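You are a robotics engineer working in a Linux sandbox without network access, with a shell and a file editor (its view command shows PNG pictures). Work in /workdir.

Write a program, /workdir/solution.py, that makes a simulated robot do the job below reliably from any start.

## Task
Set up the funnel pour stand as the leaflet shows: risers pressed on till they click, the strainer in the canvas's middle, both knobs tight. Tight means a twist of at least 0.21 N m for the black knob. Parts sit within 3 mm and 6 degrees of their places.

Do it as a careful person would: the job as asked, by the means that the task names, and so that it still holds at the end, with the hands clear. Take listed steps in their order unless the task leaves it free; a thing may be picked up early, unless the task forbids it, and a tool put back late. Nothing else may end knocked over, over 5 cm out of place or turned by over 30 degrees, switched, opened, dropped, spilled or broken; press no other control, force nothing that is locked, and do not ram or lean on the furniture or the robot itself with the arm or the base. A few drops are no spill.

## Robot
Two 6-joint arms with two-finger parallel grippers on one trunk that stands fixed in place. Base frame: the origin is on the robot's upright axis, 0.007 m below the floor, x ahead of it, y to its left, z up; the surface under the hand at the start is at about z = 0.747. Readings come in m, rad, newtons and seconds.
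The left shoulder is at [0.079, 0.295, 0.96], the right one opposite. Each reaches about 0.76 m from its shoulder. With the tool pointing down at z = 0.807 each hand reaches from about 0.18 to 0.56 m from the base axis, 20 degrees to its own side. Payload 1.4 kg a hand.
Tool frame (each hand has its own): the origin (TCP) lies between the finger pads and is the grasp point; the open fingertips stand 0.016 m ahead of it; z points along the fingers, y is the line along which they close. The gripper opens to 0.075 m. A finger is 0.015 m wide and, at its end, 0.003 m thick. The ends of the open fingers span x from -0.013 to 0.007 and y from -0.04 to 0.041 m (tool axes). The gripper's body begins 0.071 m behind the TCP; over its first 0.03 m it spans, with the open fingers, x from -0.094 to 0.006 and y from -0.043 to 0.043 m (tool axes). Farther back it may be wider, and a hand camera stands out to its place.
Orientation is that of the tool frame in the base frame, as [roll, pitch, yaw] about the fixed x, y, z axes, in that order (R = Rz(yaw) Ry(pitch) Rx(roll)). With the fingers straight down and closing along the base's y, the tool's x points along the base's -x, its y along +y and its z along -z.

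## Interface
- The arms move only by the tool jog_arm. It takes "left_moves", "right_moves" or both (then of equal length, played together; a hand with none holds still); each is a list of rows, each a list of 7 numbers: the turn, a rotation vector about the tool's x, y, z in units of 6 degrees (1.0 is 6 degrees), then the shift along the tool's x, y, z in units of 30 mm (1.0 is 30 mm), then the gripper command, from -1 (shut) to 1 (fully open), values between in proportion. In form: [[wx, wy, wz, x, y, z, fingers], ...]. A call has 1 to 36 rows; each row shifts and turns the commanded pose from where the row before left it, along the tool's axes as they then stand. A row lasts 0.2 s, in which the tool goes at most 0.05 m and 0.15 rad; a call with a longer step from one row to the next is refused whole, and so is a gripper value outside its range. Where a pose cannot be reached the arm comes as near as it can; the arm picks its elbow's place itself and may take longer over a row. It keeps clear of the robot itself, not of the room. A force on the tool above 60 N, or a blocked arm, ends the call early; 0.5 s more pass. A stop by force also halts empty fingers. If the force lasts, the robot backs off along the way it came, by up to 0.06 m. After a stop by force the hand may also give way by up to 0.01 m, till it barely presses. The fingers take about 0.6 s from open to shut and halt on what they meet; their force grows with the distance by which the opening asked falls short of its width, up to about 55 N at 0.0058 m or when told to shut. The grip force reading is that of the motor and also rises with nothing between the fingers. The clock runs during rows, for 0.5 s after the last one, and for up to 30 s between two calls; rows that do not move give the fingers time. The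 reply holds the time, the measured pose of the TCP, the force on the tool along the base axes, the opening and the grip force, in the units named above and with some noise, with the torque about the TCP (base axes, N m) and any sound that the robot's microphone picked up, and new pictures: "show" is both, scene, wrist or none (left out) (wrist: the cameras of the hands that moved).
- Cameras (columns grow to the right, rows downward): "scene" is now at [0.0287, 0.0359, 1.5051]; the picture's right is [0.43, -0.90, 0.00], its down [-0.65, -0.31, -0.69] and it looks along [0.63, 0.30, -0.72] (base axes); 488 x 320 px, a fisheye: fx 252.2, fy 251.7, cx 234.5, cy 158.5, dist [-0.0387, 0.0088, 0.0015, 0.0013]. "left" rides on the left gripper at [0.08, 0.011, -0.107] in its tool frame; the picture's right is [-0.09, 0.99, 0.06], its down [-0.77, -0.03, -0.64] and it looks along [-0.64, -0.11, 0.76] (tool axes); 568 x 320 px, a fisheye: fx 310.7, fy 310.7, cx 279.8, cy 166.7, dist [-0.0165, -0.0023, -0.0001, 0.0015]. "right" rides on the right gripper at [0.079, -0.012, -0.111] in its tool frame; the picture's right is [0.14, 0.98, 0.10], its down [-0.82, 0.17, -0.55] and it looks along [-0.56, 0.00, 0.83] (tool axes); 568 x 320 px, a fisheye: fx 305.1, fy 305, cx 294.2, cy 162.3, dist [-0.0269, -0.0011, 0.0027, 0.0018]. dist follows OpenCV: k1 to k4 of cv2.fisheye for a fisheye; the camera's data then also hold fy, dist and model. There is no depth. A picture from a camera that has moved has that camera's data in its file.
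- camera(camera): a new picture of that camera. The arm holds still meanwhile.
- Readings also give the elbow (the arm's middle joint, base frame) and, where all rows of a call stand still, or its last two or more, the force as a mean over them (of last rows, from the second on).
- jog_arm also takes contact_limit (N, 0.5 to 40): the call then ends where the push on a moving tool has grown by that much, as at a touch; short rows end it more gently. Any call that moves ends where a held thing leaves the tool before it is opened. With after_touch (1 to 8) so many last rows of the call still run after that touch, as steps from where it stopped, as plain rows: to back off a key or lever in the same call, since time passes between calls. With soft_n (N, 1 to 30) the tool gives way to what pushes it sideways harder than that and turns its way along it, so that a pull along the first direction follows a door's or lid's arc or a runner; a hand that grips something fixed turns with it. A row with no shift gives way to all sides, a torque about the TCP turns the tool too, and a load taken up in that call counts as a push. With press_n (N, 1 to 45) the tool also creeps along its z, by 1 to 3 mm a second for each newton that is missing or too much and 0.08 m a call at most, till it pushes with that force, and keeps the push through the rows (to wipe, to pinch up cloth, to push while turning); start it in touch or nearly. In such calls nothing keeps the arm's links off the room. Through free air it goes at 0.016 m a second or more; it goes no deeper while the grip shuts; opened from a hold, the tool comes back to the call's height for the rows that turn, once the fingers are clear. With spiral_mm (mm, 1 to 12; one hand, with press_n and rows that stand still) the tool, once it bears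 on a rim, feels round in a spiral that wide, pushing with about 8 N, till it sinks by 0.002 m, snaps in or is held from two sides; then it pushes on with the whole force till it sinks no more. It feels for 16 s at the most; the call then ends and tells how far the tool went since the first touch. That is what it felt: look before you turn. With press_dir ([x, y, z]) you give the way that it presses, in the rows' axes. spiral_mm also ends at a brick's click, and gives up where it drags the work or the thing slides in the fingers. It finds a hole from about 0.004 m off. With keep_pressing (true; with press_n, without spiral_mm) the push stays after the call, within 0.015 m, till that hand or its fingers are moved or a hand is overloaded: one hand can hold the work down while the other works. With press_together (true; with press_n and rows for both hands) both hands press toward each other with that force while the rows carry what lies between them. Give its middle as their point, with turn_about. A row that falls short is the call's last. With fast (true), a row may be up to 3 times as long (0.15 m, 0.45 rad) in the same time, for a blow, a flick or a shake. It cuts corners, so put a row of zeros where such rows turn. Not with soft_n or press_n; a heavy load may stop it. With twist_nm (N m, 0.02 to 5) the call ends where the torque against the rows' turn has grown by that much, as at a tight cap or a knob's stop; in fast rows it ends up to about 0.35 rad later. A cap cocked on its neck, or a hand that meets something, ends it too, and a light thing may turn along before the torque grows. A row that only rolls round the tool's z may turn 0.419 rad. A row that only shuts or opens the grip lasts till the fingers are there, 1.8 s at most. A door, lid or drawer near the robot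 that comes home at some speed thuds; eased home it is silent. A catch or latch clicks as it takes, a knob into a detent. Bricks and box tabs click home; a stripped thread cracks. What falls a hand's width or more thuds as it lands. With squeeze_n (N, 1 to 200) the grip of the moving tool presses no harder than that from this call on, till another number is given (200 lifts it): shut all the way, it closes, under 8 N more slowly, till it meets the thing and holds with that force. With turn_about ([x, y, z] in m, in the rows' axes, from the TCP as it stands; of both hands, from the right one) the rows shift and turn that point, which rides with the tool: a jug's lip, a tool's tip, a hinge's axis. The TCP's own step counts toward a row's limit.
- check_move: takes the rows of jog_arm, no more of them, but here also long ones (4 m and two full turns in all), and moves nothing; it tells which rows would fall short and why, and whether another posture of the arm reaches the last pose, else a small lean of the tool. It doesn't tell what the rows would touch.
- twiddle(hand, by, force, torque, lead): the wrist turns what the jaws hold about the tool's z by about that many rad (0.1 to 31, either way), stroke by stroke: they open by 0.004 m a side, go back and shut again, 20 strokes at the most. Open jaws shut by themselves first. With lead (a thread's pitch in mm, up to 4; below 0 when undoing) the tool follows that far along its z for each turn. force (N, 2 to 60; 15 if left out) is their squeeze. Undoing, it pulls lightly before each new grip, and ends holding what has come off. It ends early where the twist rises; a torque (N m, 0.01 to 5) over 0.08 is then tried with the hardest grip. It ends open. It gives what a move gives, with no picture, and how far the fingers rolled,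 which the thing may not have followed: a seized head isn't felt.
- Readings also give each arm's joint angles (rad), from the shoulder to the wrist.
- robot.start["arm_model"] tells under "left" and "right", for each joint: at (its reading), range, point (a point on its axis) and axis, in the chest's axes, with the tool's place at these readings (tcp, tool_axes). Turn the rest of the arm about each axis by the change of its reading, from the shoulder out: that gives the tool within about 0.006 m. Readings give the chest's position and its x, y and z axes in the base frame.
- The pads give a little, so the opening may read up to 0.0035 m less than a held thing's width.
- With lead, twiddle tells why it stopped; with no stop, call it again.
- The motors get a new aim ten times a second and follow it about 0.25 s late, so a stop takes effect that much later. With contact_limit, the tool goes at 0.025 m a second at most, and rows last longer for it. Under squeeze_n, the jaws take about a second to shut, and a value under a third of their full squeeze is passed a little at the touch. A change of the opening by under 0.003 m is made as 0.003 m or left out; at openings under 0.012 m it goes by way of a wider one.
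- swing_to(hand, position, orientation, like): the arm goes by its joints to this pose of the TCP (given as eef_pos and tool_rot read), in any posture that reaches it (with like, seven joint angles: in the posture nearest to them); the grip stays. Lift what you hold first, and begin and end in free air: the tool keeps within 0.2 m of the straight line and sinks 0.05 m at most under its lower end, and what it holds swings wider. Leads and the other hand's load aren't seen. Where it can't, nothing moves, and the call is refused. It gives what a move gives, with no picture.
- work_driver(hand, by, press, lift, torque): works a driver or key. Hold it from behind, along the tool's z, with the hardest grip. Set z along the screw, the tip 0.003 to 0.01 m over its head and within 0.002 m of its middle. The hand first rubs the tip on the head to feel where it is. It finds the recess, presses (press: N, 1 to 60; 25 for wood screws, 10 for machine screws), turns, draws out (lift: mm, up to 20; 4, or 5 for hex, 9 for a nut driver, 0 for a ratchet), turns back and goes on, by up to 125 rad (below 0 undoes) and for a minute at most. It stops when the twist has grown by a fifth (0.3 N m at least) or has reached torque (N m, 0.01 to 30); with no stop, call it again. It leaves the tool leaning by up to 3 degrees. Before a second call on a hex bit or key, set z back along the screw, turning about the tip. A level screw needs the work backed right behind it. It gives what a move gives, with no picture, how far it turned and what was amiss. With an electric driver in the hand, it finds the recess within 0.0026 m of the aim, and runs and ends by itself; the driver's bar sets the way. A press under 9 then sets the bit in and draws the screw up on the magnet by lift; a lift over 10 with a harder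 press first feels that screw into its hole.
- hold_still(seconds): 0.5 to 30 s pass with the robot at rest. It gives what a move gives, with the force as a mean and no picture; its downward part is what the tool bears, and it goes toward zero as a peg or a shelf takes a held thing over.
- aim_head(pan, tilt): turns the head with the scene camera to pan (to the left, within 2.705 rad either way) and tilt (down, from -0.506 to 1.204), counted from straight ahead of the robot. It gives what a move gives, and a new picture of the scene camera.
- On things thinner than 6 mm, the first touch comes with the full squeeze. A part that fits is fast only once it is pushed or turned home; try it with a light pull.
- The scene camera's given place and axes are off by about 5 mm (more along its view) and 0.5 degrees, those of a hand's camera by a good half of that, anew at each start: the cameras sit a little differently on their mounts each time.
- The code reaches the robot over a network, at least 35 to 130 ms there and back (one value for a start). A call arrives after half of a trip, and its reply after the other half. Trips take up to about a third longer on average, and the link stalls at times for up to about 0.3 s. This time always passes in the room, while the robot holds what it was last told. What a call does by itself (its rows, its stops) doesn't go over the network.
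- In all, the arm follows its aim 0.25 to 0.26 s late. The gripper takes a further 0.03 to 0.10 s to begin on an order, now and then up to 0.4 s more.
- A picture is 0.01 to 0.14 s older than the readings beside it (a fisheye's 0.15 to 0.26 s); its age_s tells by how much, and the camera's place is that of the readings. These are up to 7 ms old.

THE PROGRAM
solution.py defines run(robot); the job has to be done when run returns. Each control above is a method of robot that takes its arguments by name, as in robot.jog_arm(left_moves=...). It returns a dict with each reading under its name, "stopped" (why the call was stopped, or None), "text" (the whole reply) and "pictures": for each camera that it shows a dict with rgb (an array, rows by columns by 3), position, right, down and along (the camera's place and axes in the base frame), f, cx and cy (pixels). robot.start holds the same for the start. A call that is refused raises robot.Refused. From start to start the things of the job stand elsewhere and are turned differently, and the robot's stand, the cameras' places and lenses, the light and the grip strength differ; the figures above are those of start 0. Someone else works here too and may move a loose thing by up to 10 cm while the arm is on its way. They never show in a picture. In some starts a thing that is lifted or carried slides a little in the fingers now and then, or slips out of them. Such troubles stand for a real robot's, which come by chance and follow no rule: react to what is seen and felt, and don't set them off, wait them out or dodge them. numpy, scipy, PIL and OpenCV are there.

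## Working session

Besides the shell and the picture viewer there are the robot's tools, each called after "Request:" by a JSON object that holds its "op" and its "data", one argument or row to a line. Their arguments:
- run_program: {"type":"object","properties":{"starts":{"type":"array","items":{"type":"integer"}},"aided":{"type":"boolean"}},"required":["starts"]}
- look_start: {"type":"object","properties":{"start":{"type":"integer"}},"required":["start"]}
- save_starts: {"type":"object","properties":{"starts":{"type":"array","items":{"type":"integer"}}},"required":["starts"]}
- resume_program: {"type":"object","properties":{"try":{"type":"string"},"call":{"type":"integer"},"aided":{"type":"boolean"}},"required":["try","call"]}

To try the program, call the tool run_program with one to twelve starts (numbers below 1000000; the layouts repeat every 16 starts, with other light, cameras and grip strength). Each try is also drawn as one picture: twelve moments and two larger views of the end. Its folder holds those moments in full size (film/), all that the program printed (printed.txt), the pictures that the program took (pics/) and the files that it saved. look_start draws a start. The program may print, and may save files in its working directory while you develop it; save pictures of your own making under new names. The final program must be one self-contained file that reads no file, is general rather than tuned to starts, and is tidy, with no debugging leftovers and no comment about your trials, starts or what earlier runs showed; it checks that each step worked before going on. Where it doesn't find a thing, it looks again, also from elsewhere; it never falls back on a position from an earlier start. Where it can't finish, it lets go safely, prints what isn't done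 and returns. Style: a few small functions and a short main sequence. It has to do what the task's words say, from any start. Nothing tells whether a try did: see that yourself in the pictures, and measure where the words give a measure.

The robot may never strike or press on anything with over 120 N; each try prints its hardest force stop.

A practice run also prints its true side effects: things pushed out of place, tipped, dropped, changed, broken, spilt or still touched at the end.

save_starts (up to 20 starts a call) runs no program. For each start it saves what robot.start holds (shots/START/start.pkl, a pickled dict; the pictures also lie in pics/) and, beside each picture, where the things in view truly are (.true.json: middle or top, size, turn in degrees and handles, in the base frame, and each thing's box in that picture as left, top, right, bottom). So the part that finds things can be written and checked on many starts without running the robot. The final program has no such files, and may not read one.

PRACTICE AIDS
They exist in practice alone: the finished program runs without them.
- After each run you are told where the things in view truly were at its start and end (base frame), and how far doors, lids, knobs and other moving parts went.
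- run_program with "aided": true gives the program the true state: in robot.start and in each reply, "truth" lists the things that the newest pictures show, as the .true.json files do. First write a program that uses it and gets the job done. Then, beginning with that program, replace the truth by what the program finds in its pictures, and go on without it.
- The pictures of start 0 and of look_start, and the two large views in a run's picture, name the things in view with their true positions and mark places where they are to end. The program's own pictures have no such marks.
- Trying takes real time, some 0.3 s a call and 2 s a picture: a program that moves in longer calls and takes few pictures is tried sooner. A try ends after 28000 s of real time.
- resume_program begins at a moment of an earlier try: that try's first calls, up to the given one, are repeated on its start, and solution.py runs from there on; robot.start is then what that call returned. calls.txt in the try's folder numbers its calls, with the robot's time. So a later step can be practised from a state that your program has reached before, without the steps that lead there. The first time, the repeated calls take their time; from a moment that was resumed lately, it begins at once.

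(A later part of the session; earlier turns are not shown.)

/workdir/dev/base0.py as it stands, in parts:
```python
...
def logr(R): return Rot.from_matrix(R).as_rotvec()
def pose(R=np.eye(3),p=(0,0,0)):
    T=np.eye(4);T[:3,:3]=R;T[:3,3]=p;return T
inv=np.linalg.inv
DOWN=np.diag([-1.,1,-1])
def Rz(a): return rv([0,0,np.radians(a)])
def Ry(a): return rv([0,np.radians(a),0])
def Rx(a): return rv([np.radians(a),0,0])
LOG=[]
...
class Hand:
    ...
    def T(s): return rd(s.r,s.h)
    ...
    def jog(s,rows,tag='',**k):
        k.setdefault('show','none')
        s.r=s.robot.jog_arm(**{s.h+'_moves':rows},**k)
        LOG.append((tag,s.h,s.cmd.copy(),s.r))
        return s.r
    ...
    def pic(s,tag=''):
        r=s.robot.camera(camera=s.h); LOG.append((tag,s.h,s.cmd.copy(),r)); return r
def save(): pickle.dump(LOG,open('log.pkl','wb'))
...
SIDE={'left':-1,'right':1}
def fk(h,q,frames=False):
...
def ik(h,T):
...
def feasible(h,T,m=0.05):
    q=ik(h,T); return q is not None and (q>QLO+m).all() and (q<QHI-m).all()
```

View /tmp/m.png

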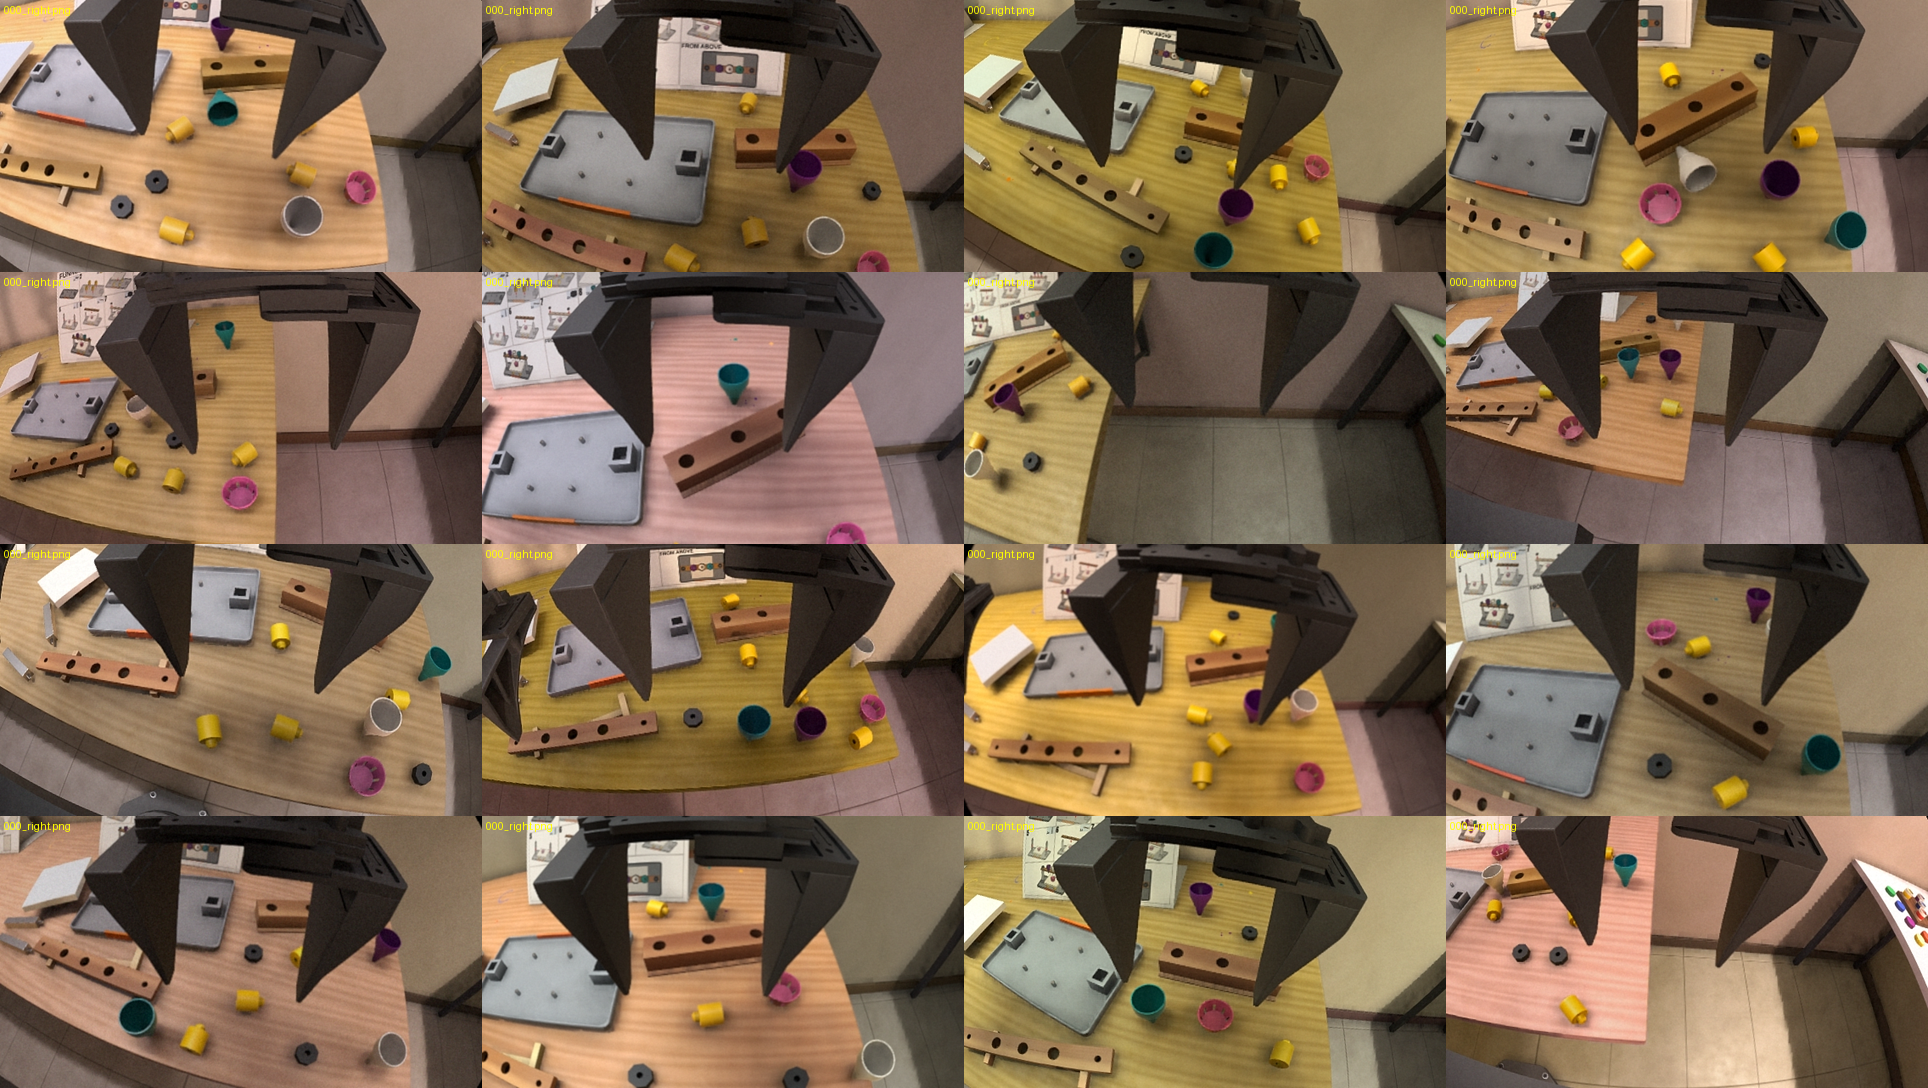

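```bash
cd /workdir; cat >> dev/base0.py <<'EOF'
def path_rows(A,Ts,g):
    out=[]
    for B in Ts:
        D=inv(A)@B;out.append([*map(float,logr(D[:3,:3])/np.radians(6)),*map(float,D[:3,3]/0.03),g]);A=B
    return out
def goq(s,T,still=0,tag='',**k):
    a,b=ik(s.h,s.cmd),ik(s.h,T)
    for n in range(1,200):
        rows=path_rows(s.cmd,[fk(s.h,a+(b-a)*(i+1)/n) for i in range(n)],s.g);r=np.array(rows)
        if np.linalg.norm(r[:,:3],axis=1).max()<1.35 and np.linalg.norm(r[:,3:6],axis=1).max()<1.5: break
    rows+=[[0,0,0,0,0,0,s.g]]*still
    s.cmd=T.copy()
    while len(rows)>36:
        s.jog(rows[:36]); rows=rows[36:]
    s.jog(rows,tag,**k)
    if s.r['stopped']: print(tag,s.r['stopped'])
Hand.goq=goq
def tilted(h,p,tilt,side=0,roll=0):
    a=np.degrees(np.arctan2(p[1]+0.3*SIDE[h],p[0]-0.06))
    return Rz(a)@Ry(-tilt)@Rx(side)@DOWN@Rz(roll)
PARK={'right':pose(Rz(-60)@DOWN,[0.18,-0.53,1.0]),'left':pose(Rz(70)@DOWN,[0.14,0.55,1.0])}
EOF
cat > dev/e3.py <<'EOF'
def run(robot):
    H={h:Hand(robot,h) for h in SIDE}
    for h in H: H[h].goq(PARK[h])
    things={}
    def note(r):
        for t in r.get('truth',[]): things[(t['name'],tuple(t['centre']))]=t
    note(robot.start)
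    for pan,tilt in [(0,0.95),(-0.5,1.0),(0.5,1.0),(0,0.7)]:
        r=robot.aim_head(pan=pan,tilt=tilt); LOG.append(('head','',None,r));note(r)
    rng=np.random.default_rng(0)
    pan=[t for t in things.values() if t['name']=='drip pan'][0]
    def visit(h,T,tag):
        a=H[h]
        U=T.copy();U[2,3]=max(U[2,3],0.9)
        if not (feasible(h,T) and feasible(h,U)): return False
        V=a.cmd.copy()
        if V[2,3]<0.9: V[2,3]=0.9;a.goq(V)
        if U[2,3]>T[2,3]: a.goq(U)
        a.goq(T,still=3,tag=tag);note(a.pic(tag));return True
    for h in H:
        n=0
        for k in range(300):
            p=np.array(pan['centre'])+[rng.uniform(-.1,.03),rng.uniform(-.15,.15),rng.uniform(.07,.16)]
            n+=visit(h,pose(tilted(h,p,rng.uniform(-5,40),rng.uniform(-20,20),rng.uniform(-80,80)),p),'pan')
            if n==9:break
        for t in list(things.values()):
            c=np.array(t['centre'])
            if t['name'] in('drip pan','leaflet','wooden trestle','wooden rest') or (c[1]>0.03)!=(h=='left'): continue
            n=0
            for k in range(200):
                p=np.r_[c[:2],max(t['foot_top_z'][1]+0.035,pan['foot_top_z'][0]+0.095)]
                R=tilted(h,p,rng.uniform(-15,10+k/4),rng.uniform(-15,15),rng.uniform(-50,50))
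                p[:2]+=R[:2,0]*0.02
                n+=visit(h,pose(R,p),t['name'])
                if n==2:break
        if h=='left':
            p=np.array(pan['centre'])+[0.03,0,0.14]
            for k in range(10):
                if visit(h,pose(Ry(-50)@DOWN,p-[0.02*k,0,0]),'leaflet'):break
        V=H[h].cmd.copy();V[2,3]=max(V[2,3],0.9);H[h].goq(V)
        H[h].goq(PARK[h])
    save()
EOF
cat dev/base0.py dev/e3.py > solution.py; head -c 600 runs/003_start0/printed.txt
```

```text
[{'name': 'drip pan', 'centre': [0.502, 0.194, 0.764], 'size': [0.31, 0.19, 0.034], 'yaw': -89.0, 'tilt': 0, 'foot_top_z': [0.747, 0.781]}, {'name': 'primed canvas', 'centre': [0.49, 0.463, 0.792], 'size': [0.15, 0.15, 0.017], 'yaw': 92.0, 'tilt': 0, 'foot_top_z': [0.783, 0.8]}, {'name': 'pink strainer', 'centre': [0.385, -0.297, 0.759], 'size': [0.052, 0.051, 0.025], 'yaw': 6.0, 'tilt': 0, 'foot_top_z': [0.747, 0.771]}, {'name': 'square post', 'centre': [0.297, 0.467, 0.757], 'size': [0.02, 0.02, 0.142], 'yaw': 98.0, 'tilt': 90, 'foot_top_z': [0.747, 0.767]}, {'name': 'square post', 'centre':
```

Request:
{"op": "run_program", "data": {
  "starts": [0,1,2,7,8,10],
  "aided": true
}}

```text
start 0: the program ran to its end; ended at 240 s after 185 calls; force stops 0; side effects: none; picture: runs/005_start0/film.png
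truly, at the start (base frame, m): drip pan middle [0.502, 0.194, 0.764], turned -89.0 degrees; primed canvas middle [0.49, 0.463, 0.792], turned 92.0 degrees; pink strainer middle [0.385, -0.297, 0.759], turned 6.0 degrees; square post middle [0.297, 0.467, 0.757], turned 98.0 degrees; square post middle [0.368, 0.439, 0.757], turned 109.0 degrees; oak bridge middle [0.304, 0.207, 0.766], turned 100.0 degrees; purple funnel middle [0.641, -0.045, 0.78], turned 94.0 degrees; white funnel middle [0.32, -0.197, 0.78], turned -167.0 degrees; teal funnel middle [0.494, -0.073, 0.761], turned 157.0 degrees; yellow riser middle [0.426, -0.023, 0.762], turned 141.0 degrees; yellow riser middle [0.395, -0.203, 0.762], turned 76.0 degrees; yellow riser middle [0.287, -0.062, 0.762], turned -94.0 degrees; yellow riser middle [0.487, -0.209, 0.762], turned -49.0 degrees; black knob middle [0.3, 0.02, 0.755], turned -145.0 degrees; black knob middle [0.346, -0.016, 0.755], turned 168.0 degrees; wooden trestle middle [0.304, 0.207, 0.754], turned -90.0 degrees
truly, at the end (base frame, m): drip pan middle [0.502, 0.194, 0.764], turned -89.0 degrees; primed canvas middle [0.49, 0.463, 0.792], turned 92.0 degrees; pink strainer middle [0.385, -0.297, 0.759], turned 6.0 degrees; square post middle [0.297, 0.467, 0.757], turned 98.0 degrees; square post middle [0.368, 0.439, 0.757], turned 109.0 degrees; oak bridge middle [0.304, 0.207, 0.766], turned 100.0 degrees; purple funnel middle [0.641, -0.045, 0.78], turned 94.0 degrees; white funnel middle [0.32, -0.197, 0.78], turned -167.0 degrees; teal funnel middle [0.494, -0.073, 0.761], turned 157.0 degrees; yellow riser middle [0.426, -0.023, 0.762], turned 141.0 degrees; yellow riser middle [0.395, -0.203, 0.762], turned 76.0 degrees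; yellow riser middle [0.287, -0.062, 0.762], turned -94.0 degrees; yellow riser middle [0.487, -0.209, 0.762], turned -49.0 degrees; black knob middle [0.3, 0.02, 0.755], turned -145.0 degrees; black knob middle [0.346, -0.016, 0.755], turned 168.0 degrees; wooden trestle middle [0.304, 0.207, 0.754], turned -90.0 degrees

start 1: the program crashed; ended at 82 s after 61 calls; force stops 0; side effects: none; picture: runs/005_start1/film.png
truly, at the start (base frame, m): drip pan middle [0.449, -0.011, 0.755], turned -84.0 degrees; primed canvas middle [0.558, 0.295, 0.783], turned -59.0 degrees; pink strainer middle [0.336, -0.405, 0.75], turned -5.0 degrees; square post middle [0.231, 0.208, 0.748], turned 91.0 degrees; square post middle [0.433, 0.294, 0.748], turned 85.0 degrees; oak bridge middle [0.292, 0.024, 0.757], turned 94.0 degrees; purple funnel middle [0.457, -0.293, 0.771], turned 121.0 degrees; white funnel middle [0.362, -0.317, 0.771], turned -126.0 degrees; teal funnel middle [0.279, -0.271, 0.771], turned -99.0 degrees; yellow riser middle [0.674, -0.313, 0.753], turned 117.0 degrees; yellow riser middle [0.378, -0.241, 0.753], turned 19.0 degrees; yellow riser middle [0.615, -0.202, 0.753], turned 173.0 degrees; yellow riser middle [0.321, -0.166, 0.753], turned -106.0 degrees; black knob middle [0.279, -0.438, 0.746], turned -90.0 degrees; black knob middle [0.468, -0.424, 0.746], turned -11.0 degrees; wooden trestle middle [0.292, 0.024, 0.745], turned -86.0 degrees
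truly, at the end (base frame, m): drip pan middle [0.449, -0.011, 0.755], turned -84.0 degrees; primed canvas middle [0.558, 0.295, 0.783], turned -59.0 degrees; pink strainer middle [0.336, -0.405, 0.75], turned -5.0 degrees; square post middle [0.231, 0.208, 0.748], turned 91.0 degrees; square post middle [0.433, 0.294, 0.748], turned 85.0 degrees; oak bridge middle [0.292, 0.024, 0.757], turned 94.0 degrees; purple funnel middle [0.457, -0.293, 0.771], turned 121.0 degrees; white funnel middle [0.362, -0.317, 0.771], turned -126.0 degrees; teal funnel middle [0.279, -0.271, 0.771], turned -99.0 degrees; yellow riser middle [0.674, -0.313, 0.753], turned 117.0 degrees; yellow riser middle [0.378, -0.241, 0.753], turned 19.0 degrees; yellow riser middle [0.615, -0.202, 0.753], turned 173.0 degrees; yellow riser middle [0.321, -0.166, 0.753], turned -106.0 degrees; black knob middle [0.279, -0.438, 0.746], turned -90.0 degrees; black knob middle [0.468, -0.424, 0.746], turned -11.0 degrees; wooden trestle middle [0.292, 0.024, 0.745], turned -86.0 degrees
truly, parts that move: white box lid flap turns from 90 (shut) to 0 (open) degrees: 0 at the start, 0 to 0 on the way, 0 at the end
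Traceback (most recent call last):
  File "solution.py", line 129, in run
    p=np.r_[c[:2],max(t['foot_top_z'][1]+0.035,pan['foot_top_z'][0]+0.095)]
                      ~^^^^^^^^^^^^^^
KeyError: 'foot_top_z'

start 2: the program ran to its end; ended at 234 s after 179 calls; force stops 0; side effects: none; picture: runs/005_start2/film.png
truly, at the start (base frame, m): drip pan middle [0.591, 0.04, 0.766], turned 88.0 degrees; primed canvas middle [0.595, 0.316, 0.794], turned 83.0 degrees; pink strainer middle [0.535, -0.452, 0.762], turned 41.0 degrees; square post middle [0.399, 0.198, 0.759], turned 81.0 degrees; square post middle [0.538, 0.314, 0.759], turned 81.0 degrees; oak bridge middle [0.416, -0.071, 0.768], turned 76.0 degrees; purple funnel middle [0.41, -0.302, 0.782], turned 19.0 degrees; white funnel middle [0.723, -0.312, 0.782], turned -8.0 degrees; teal funnel middle [0.341, -0.282, 0.782], turned -96.0 degrees; yellow riser middle [0.504, -0.305, 0.764], turned 62.0 degrees; yellow riser middle [0.7, -0.214, 0.764], turned -128.0 degrees; yellow riser middle [0.499, -0.378, 0.764], turned -177.0 degrees; yellow riser middle [0.405, -0.43, 0.764], turned -156.0 degrees; black knob middle [0.518, -0.212, 0.757], turned -149.0 degrees; black knob middle [0.325, -0.182, 0.757], turned -24.0 degrees; wooden trestle middle [0.43, -0.064, 0.756], turned -96.0 degrees
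truly, at the end (base frame, m): drip pan middle [0.591, 0.04, 0.766], turned 88.0 degrees; primed canvas middle [0.599, 0.315, 0.794], turned 81.0 degrees; pink strainer middle [0.535, -0.452, 0.762], turned 41.0 degrees; square post middle [0.399, 0.198, 0.759], turned 81.0 degrees; square post middle [0.538, 0.314, 0.759], turned 81.0 degrees; oak bridge middle [0.416, -0.071, 0.768], turned 76.0 degrees; purple funnel middle [0.41, -0.302, 0.782], turned 19.0 degrees; white funnel middle [0.723, -0.312, 0.782], turned -8.0 degrees; teal funnel middle [0.341, -0.282, 0.782], turned -96.0 degrees; yellow riser middle [0.504, -0.305, 0.764], turned 62.0 degrees; yellow riser middle [0.7, -0.214, 0.764], turned -128.0 degrees; yellow riser middle [0.499, -0.378, 0.764], turned -177.0 degrees; yellow riser middle [0.405, -0.43, 0.764], turned -156.0 degrees; black knob middle [0.518, -0.212, 0.757], turned -149.0 degrees; black knob middle [0.325, -0.182, 0.757], turned -24.0 degrees

start 7: the program ran to its end; ended at 224 s after 176 calls; force stops 0; side effects: none; picture: runs/005_start7/film.png
truly, at the start (base frame, m): drip pan middle [0.558, -0.061, 0.757], turned -79.0 degrees; primed canvas middle [0.666, 0.205, 0.785], turned 89.0 degrees; pink strainer middle [0.35, -0.337, 0.753], turned -108.0 degrees; square post middle [0.418, 0.196, 0.75], turned 93.0 degrees; square post middle [0.531, 0.243, 0.75], turned 71.0 degrees; oak bridge middle [0.373, -0.093, 0.759], turned 96.0 degrees; purple funnel middle [0.516, -0.508, 0.773], turned -156.0 degrees; white funnel middle [0.726, -0.514, 0.773], turned 167.0 degrees; teal funnel middle [0.513, -0.421, 0.773], turned 135.0 degrees; yellow riser middle [0.485, -0.35, 0.755], turned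 63.0 degrees; yellow riser middle [0.418, -0.521, 0.755], turned -104.0 degrees; yellow riser middle [0.69, -0.257, 0.755], turned 108.0 degrees; yellow riser middle [0.44, -0.25, 0.755], turned -90.0 degrees; black knob middle [0.762, -0.432, 0.748], turned -148.0 degrees; black knob middle [0.426, -0.336, 0.748], turned -18.0 degrees
truly, at the end (base frame, m): drip pan middle [0.558, -0.061, 0.757], turned -79.0 degrees; primed canvas middle [0.667, 0.204, 0.785], turned 89.0 degrees; pink strainer middle [0.342, -0.422, 0.753], turned -108.0 degrees; square post middle [0.418, 0.196, 0.75], turned 93.0 degrees; square post middle [0.531, 0.243, 0.75], turned 71.0 degrees; oak bridge middle [0.373, -0.093, 0.759], turned 96.0 degrees; purple funnel middle [0.516, -0.508, 0.773], turned -156.0 degrees; white funnel middle [0.726, -0.514, 0.773], turned 167.0 degrees; teal funnel middle [0.513, -0.421, 0.773], turned 135.0 degrees; yellow riser middle [0.485, -0.35, 0.755], turned 63.0 degrees; yellow riser middle [0.418, -0.521, 0.755], turned -104.0 degrees; yellow riser middle [0.69, -0.257, 0.755], turned 108.0 degrees; yellow riser middle [0.44, -0.25, 0.755], turned -90.0 degrees; black knob middle [0.762, -0.432, 0.748], turned -148.0 degrees; black knob middle [0.426, -0.336, 0.748], turned -18.0 degrees

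start 8: the program ran to its end; ended at 242 s after 191 calls; force stops 0; side effects: none; picture: runs/005_start8/film.png
truly, at the start (base frame, m): drip pan middle [0.538, -0.104, 0.761], turned -88.0 degrees; primed canvas middle [0.577, 0.169, 0.789], turned 61.0 degrees; pink strainer middle [0.262, -0.434, 0.757], turned -8.0 degrees; square post middle [0.345, 0.198, 0.754], turned 72.0 degrees; square post middle [0.454, 0.172, 0.754], turned 44.0 degrees; oak bridge middle [0.36, -0.025, 0.763], turned 90.0 degrees; purple funnel middle [0.635, -0.41, 0.777], turned -163.0 degrees; white funnel middle [0.329, -0.442, 0.777], turned -25.0 degrees; teal funnel middle [0.433, -0.563, 0.777], turned 68.0 degrees; yellow riser middle [0.463, -0.305, 0.759], turned -171.0 degrees; yellow riser middle [0.317, -0.326, 0.759], turned -103.0 degrees; yellow riser middle [0.297, -0.228, 0.759], turned -160.0 degrees; yellow riser middle [0.38, -0.499, 0.759], turned -92.0 degrees; black knob middle [0.267, -0.532, 0.752], turned -85.0 degrees; black knob middle [0.615, -0.476, 0.752], turned -141.0 degrees; wooden trestle middle [0.367, -0.044, 0.751], turned -88.0 degrees
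truly, at the end (base frame, m): drip pan middle [0.538, -0.104, 0.761], turned -88.0 degrees; primed canvas middle [0.577, 0.169, 0.789], turned 61.0 degrees; pink strainer middle [0.262, -0.434, 0.757], turned -8.0 degrees; square post middle [0.345, 0.198, 0.754], turned 72.0 degrees; square post middle [0.454, 0.172, 0.754], turned 44.0 degrees; oak bridge middle [0.36, -0.025, 0.763], turned 90.0 degrees; purple funnel middle [0.638, -0.445, 0.759], turned -46.0 degrees; white funnel middle [0.329, -0.442, 0.777], turned -25.0 degrees; teal funnel middle [0.433, -0.563, 0.777], turned 68.0 degrees; yellow riser middle [0.463, -0.305, 0.759], turned -171.0 degrees; yellow riser middle [0.317, -0.326, 0.759], turned -103.0 degrees; yellow riser middle [0.334, -0.271, 0.759], turned 105.0 degrees; yellow riser middle [0.38, -0.499, 0.759], turned -92.0 degrees; black knob middle [0.267, -0.532, 0.752], turned -85.0 degrees; black knob middle [0.615, -0.476, 0.752], turned -141.0 degrees; funnel stand middle [0.541, -0.402, 0.762], turned -111.0 degrees

start 10: the program crashed; ended at 93 s after 67 calls; force stops 0; side effects: none; picture: runs/005_start10/film.png
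truly, at the start (base frame, m): drip pan middle [0.562, 0.045, 0.763], turned -77.0 degrees; primed canvas middle [0.524, 0.308, 0.791], turned 154.0 degrees; pink strainer middle [0.361, -0.388, 0.759], turned 162.0 degrees; square post middle [0.293, 0.295, 0.756], turned 88.0 degrees; square post middle [0.372, 0.342, 0.756], turned 78.0 degrees; oak bridge middle [0.34, 0.035, 0.765], turned 102.0 degrees; purple funnel middle [0.467, -0.296, 0.779], turned 180.0 degrees; white funnel middle [0.479, -0.376, 0.779], turned -49.0 degrees; teal funnel middle [0.704, -0.355, 0.779], turned 154.0 degrees; yellow riser middle [0.67, -0.213, 0.761], turned 55.0 degrees; yellow riser middle [0.351, -0.223, 0.761], turned -176.0 degrees; yellow riser middle [0.458, -0.206, 0.761], turned -100.0 degrees; yellow riser middle [0.412, -0.24, 0.761], turned 44.0 degrees; black knob middle [0.533, -0.382, 0.754], turned -92.0 degrees; black knob middle [0.775, -0.248, 0.754], turned 174.0 degrees; wooden trestle middle [0.328, 0.023, 0.753], turned -93.0 degrees
truly, at the end (base frame, m): drip pan middle [0.562, 0.045, 0.763], turned -77.0 degrees; primed canvas middle [0.524, 0.308, 0.791], turned 154.0 degrees; pink strainer middle [0.361, -0.388, 0.759], turned 162.0 degrees; square post middle [0.293, 0.295, 0.756], turned 88.0 degrees; oak bridge middle [0.34, 0.035, 0.765], turned 102.0 degrees; purple funnel middle [0.467, -0.296, 0.779], turned 180.0 degrees; white funnel middle [0.479, -0.376, 0.779], turned -49.0 degrees; teal funnel middle [0.704, -0.355, 0.779], turned 154.0 degrees; yellow riser middle [0.67, -0.213, 0.761], turned 55.0 degrees; yellow riser middle [0.351, -0.223, 0.761], turned -176.0 degrees; yellow riser middle [0.458, -0.206, 0.761], turned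 -100.0 degrees; yellow riser middle [0.412, -0.24, 0.761], turned 44.0 degrees; black knob middle [0.533, -0.382, 0.754], turned -92.0 degrees; black knob middle [0.775, -0.248, 0.754], turned 174.0 degrees; wooden trestle middle [0.328, 0.023, 0.753], turned -93.0 degrees; funnel stand middle [0.592, -0.26, 0.764], turned -69.0 degrees
truly, parts that move: white box lid flap turns from 90 (shut) to 0 (open) degrees: 0 at the start, 0 to 0 on the way, 0 at the end
Traceback (most recent call last):
  File "solution.py", line 129, in run
    p=np.r_[c[:2],max(t['foot_top_z'][1]+0.035,pan['foot_top_z'][0]+0.095)]
                      ~^^^^^^^^^^^^^^
KeyError: 'foot_top_z'
```

```bash
cd /workdir; ls -la --time-style=full-iso runs/005*/{solution.py,log.pkl} | awk '{print $7,$9}'; df -h . | tail -1
```

```text
02:37:42.893447801 runs/005_start0/log.pkl
02:34:45.903351645 runs/005_start0/solution.py
02:34:31.933074968 runs/005_start1/solution.py
02:34:31.610831678 runs/005_start10/solution.py
02:37:21.757446791 runs/005_start2/log.pkl
02:34:31.360835275 runs/005_start2/solution.py
02:37:33.097447333 runs/005_start7/log.pkl
02:34:47.199094156 runs/005_start7/solution.py
02:37:31.193447242 runs/005_start8/log.pkl
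02:34:31.339060393 runs/005_start8/solution.py
/dev/vda        252G  1.6G   80G   2% /
```

```bash
cd /workdir; cat > dev/dl.py <<'EOF'
exec(open('/workdir/dev/base0.py').read())
import glob,json
from PIL import Image, ImageDraw
def pics(run):
    out=[]
    for tag,h,cmd,r in pickle.load(open(f'/workdir/runs/{run}/log.pkl','rb')):
        if 'clock' in r: last=r
        for c,p in r['pictures'].items(): out.append(dict(p,tag=tag,cam=c,cmd=cmd,truth=r.get('truth'),r=last))
    return out
def grid(ims,cols,out='/tmp/m.png'):
    w=max(i.shape[1] for i in ims);h=max(i.shape[0] for i in ims)
    W=np.zeros((h*((len(ims)+cols-1)//cols),w*min(cols,len(ims)),3),np.uint8)
    for k,i in enumerate(ims): W[h*(k//cols):h*(k//cols)+i.shape[0],w*(k%cols):w*(k%cols)+i.shape[1]]=i if i.ndim==3 else i[...,None]
    Image.fromarray(W).save(out)
def lab(im,t):
    im=np.ascontiguousarray(im);cv2.putText(im,str(t),(3,14),0,0.5,(0,0,0),3);cv2.putText(im,str(t),(3,14),0,0.5,(255,255,0),1);return im
EOF
python3 - <<'EOF'
exec(open('dev/dl.py').read())
P=pics('005_start0')
print([(i,p['tag']) for i,p in enumerate(P)])
grid([lab(p['rgb'][::-1,::-1][60:,100:470],i) for i,p in enumerate(P) if p['tag'] not in('head','pan')][:30],5)
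EOF
```

```text
[(0, 'head'), (1, 'head'), (2, 'head'), (3, 'head'), (4, 'pan'), (5, 'pan'), (6, 'pan'), (7, 'pan'), (8, 'pan'), (9, 'pan'), (10, 'pan'), (11, 'pan'), (12, 'pan'), (13, 'primed canvas'), (14, 'primed canvas'), (15, 'square post'), (16, 'square post'), (17, 'square post'), (18, 'square post'), (19, 'oak bridge'), (20, 'oak bridge'), (21, 'leaflet'), (22, 'pan'), (23, 'pan'), (24, 'pan'), (25, 'pan'), (26, 'pan'), (27, 'pan'), (28, 'pan'), (29, 'pan'), (30, 'pan'), (31, 'pink strainer'), (32, 'pink strainer'), (33, 'purple funnel'), (34, 'purple funnel'), (35, 'white funnel'), (36, 'white funnel'), (37, 'teal funnel'), (38, 'teal funnel'), (39, 'yellow riser'), (40, 'yellow riser'), (41, 'yellow riser'), (42, 'yellow riser'), (43, 'yellow riser'), (44, 'yellow riser'), (45, 'yellow riser'), (46, 'yellow riser'), (47, 'black knob'), (48, 'black knob'), (49, 'black knob'), (50, 'black knob')]
```

View /tmp/m.png

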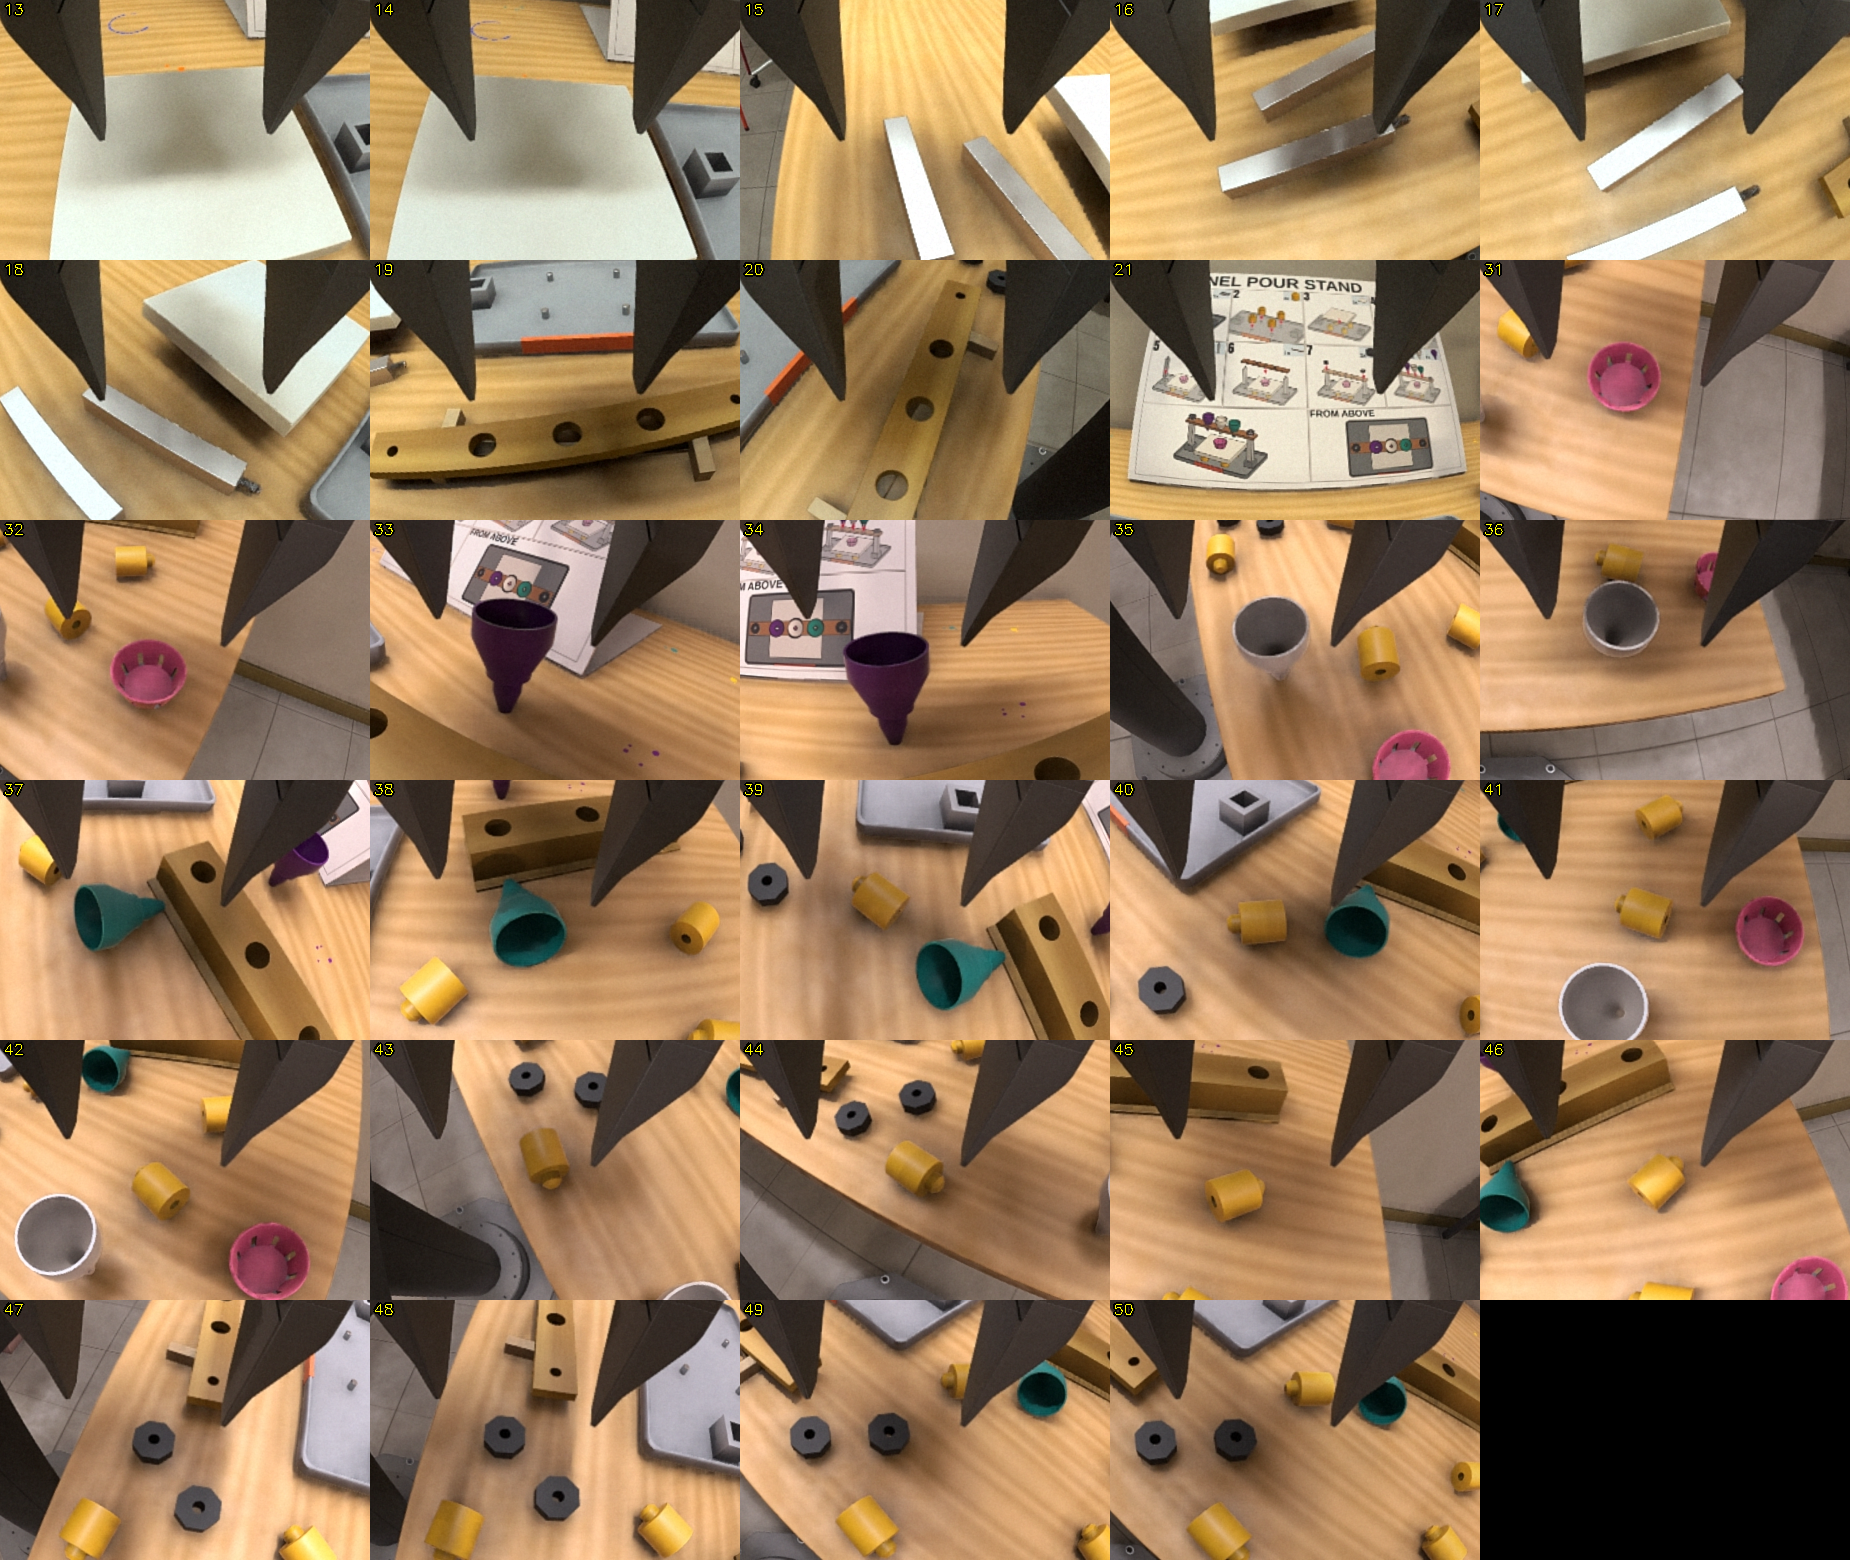

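```bash
cd /workdir; python3 - <<'EOF'
exec(open('dev/dl.py').read())
P=pics('005_start2')+pics('005_start8')
I=[i for i,p in enumerate(P) if p['tag']=='pan' and p['cam']=='right']
I.sort(key=lambda i:P[i]['position'][2])
print(I)
grid([lab(cv2.resize(((P[i]['rgb'][::-1,::-1]/255.)**0.7*255).astype(np.uint8),None,fx=1.7,fy=1.7,interpolation=cv2.INTER_CUBIC),i) for i in I[:4]],2)
EOF
```

```text
[76, 21, 27, 25, 75, 74, 28, 23, 26, 78, 77, 71, 24, 72, 20, 22, 79, 73]
```

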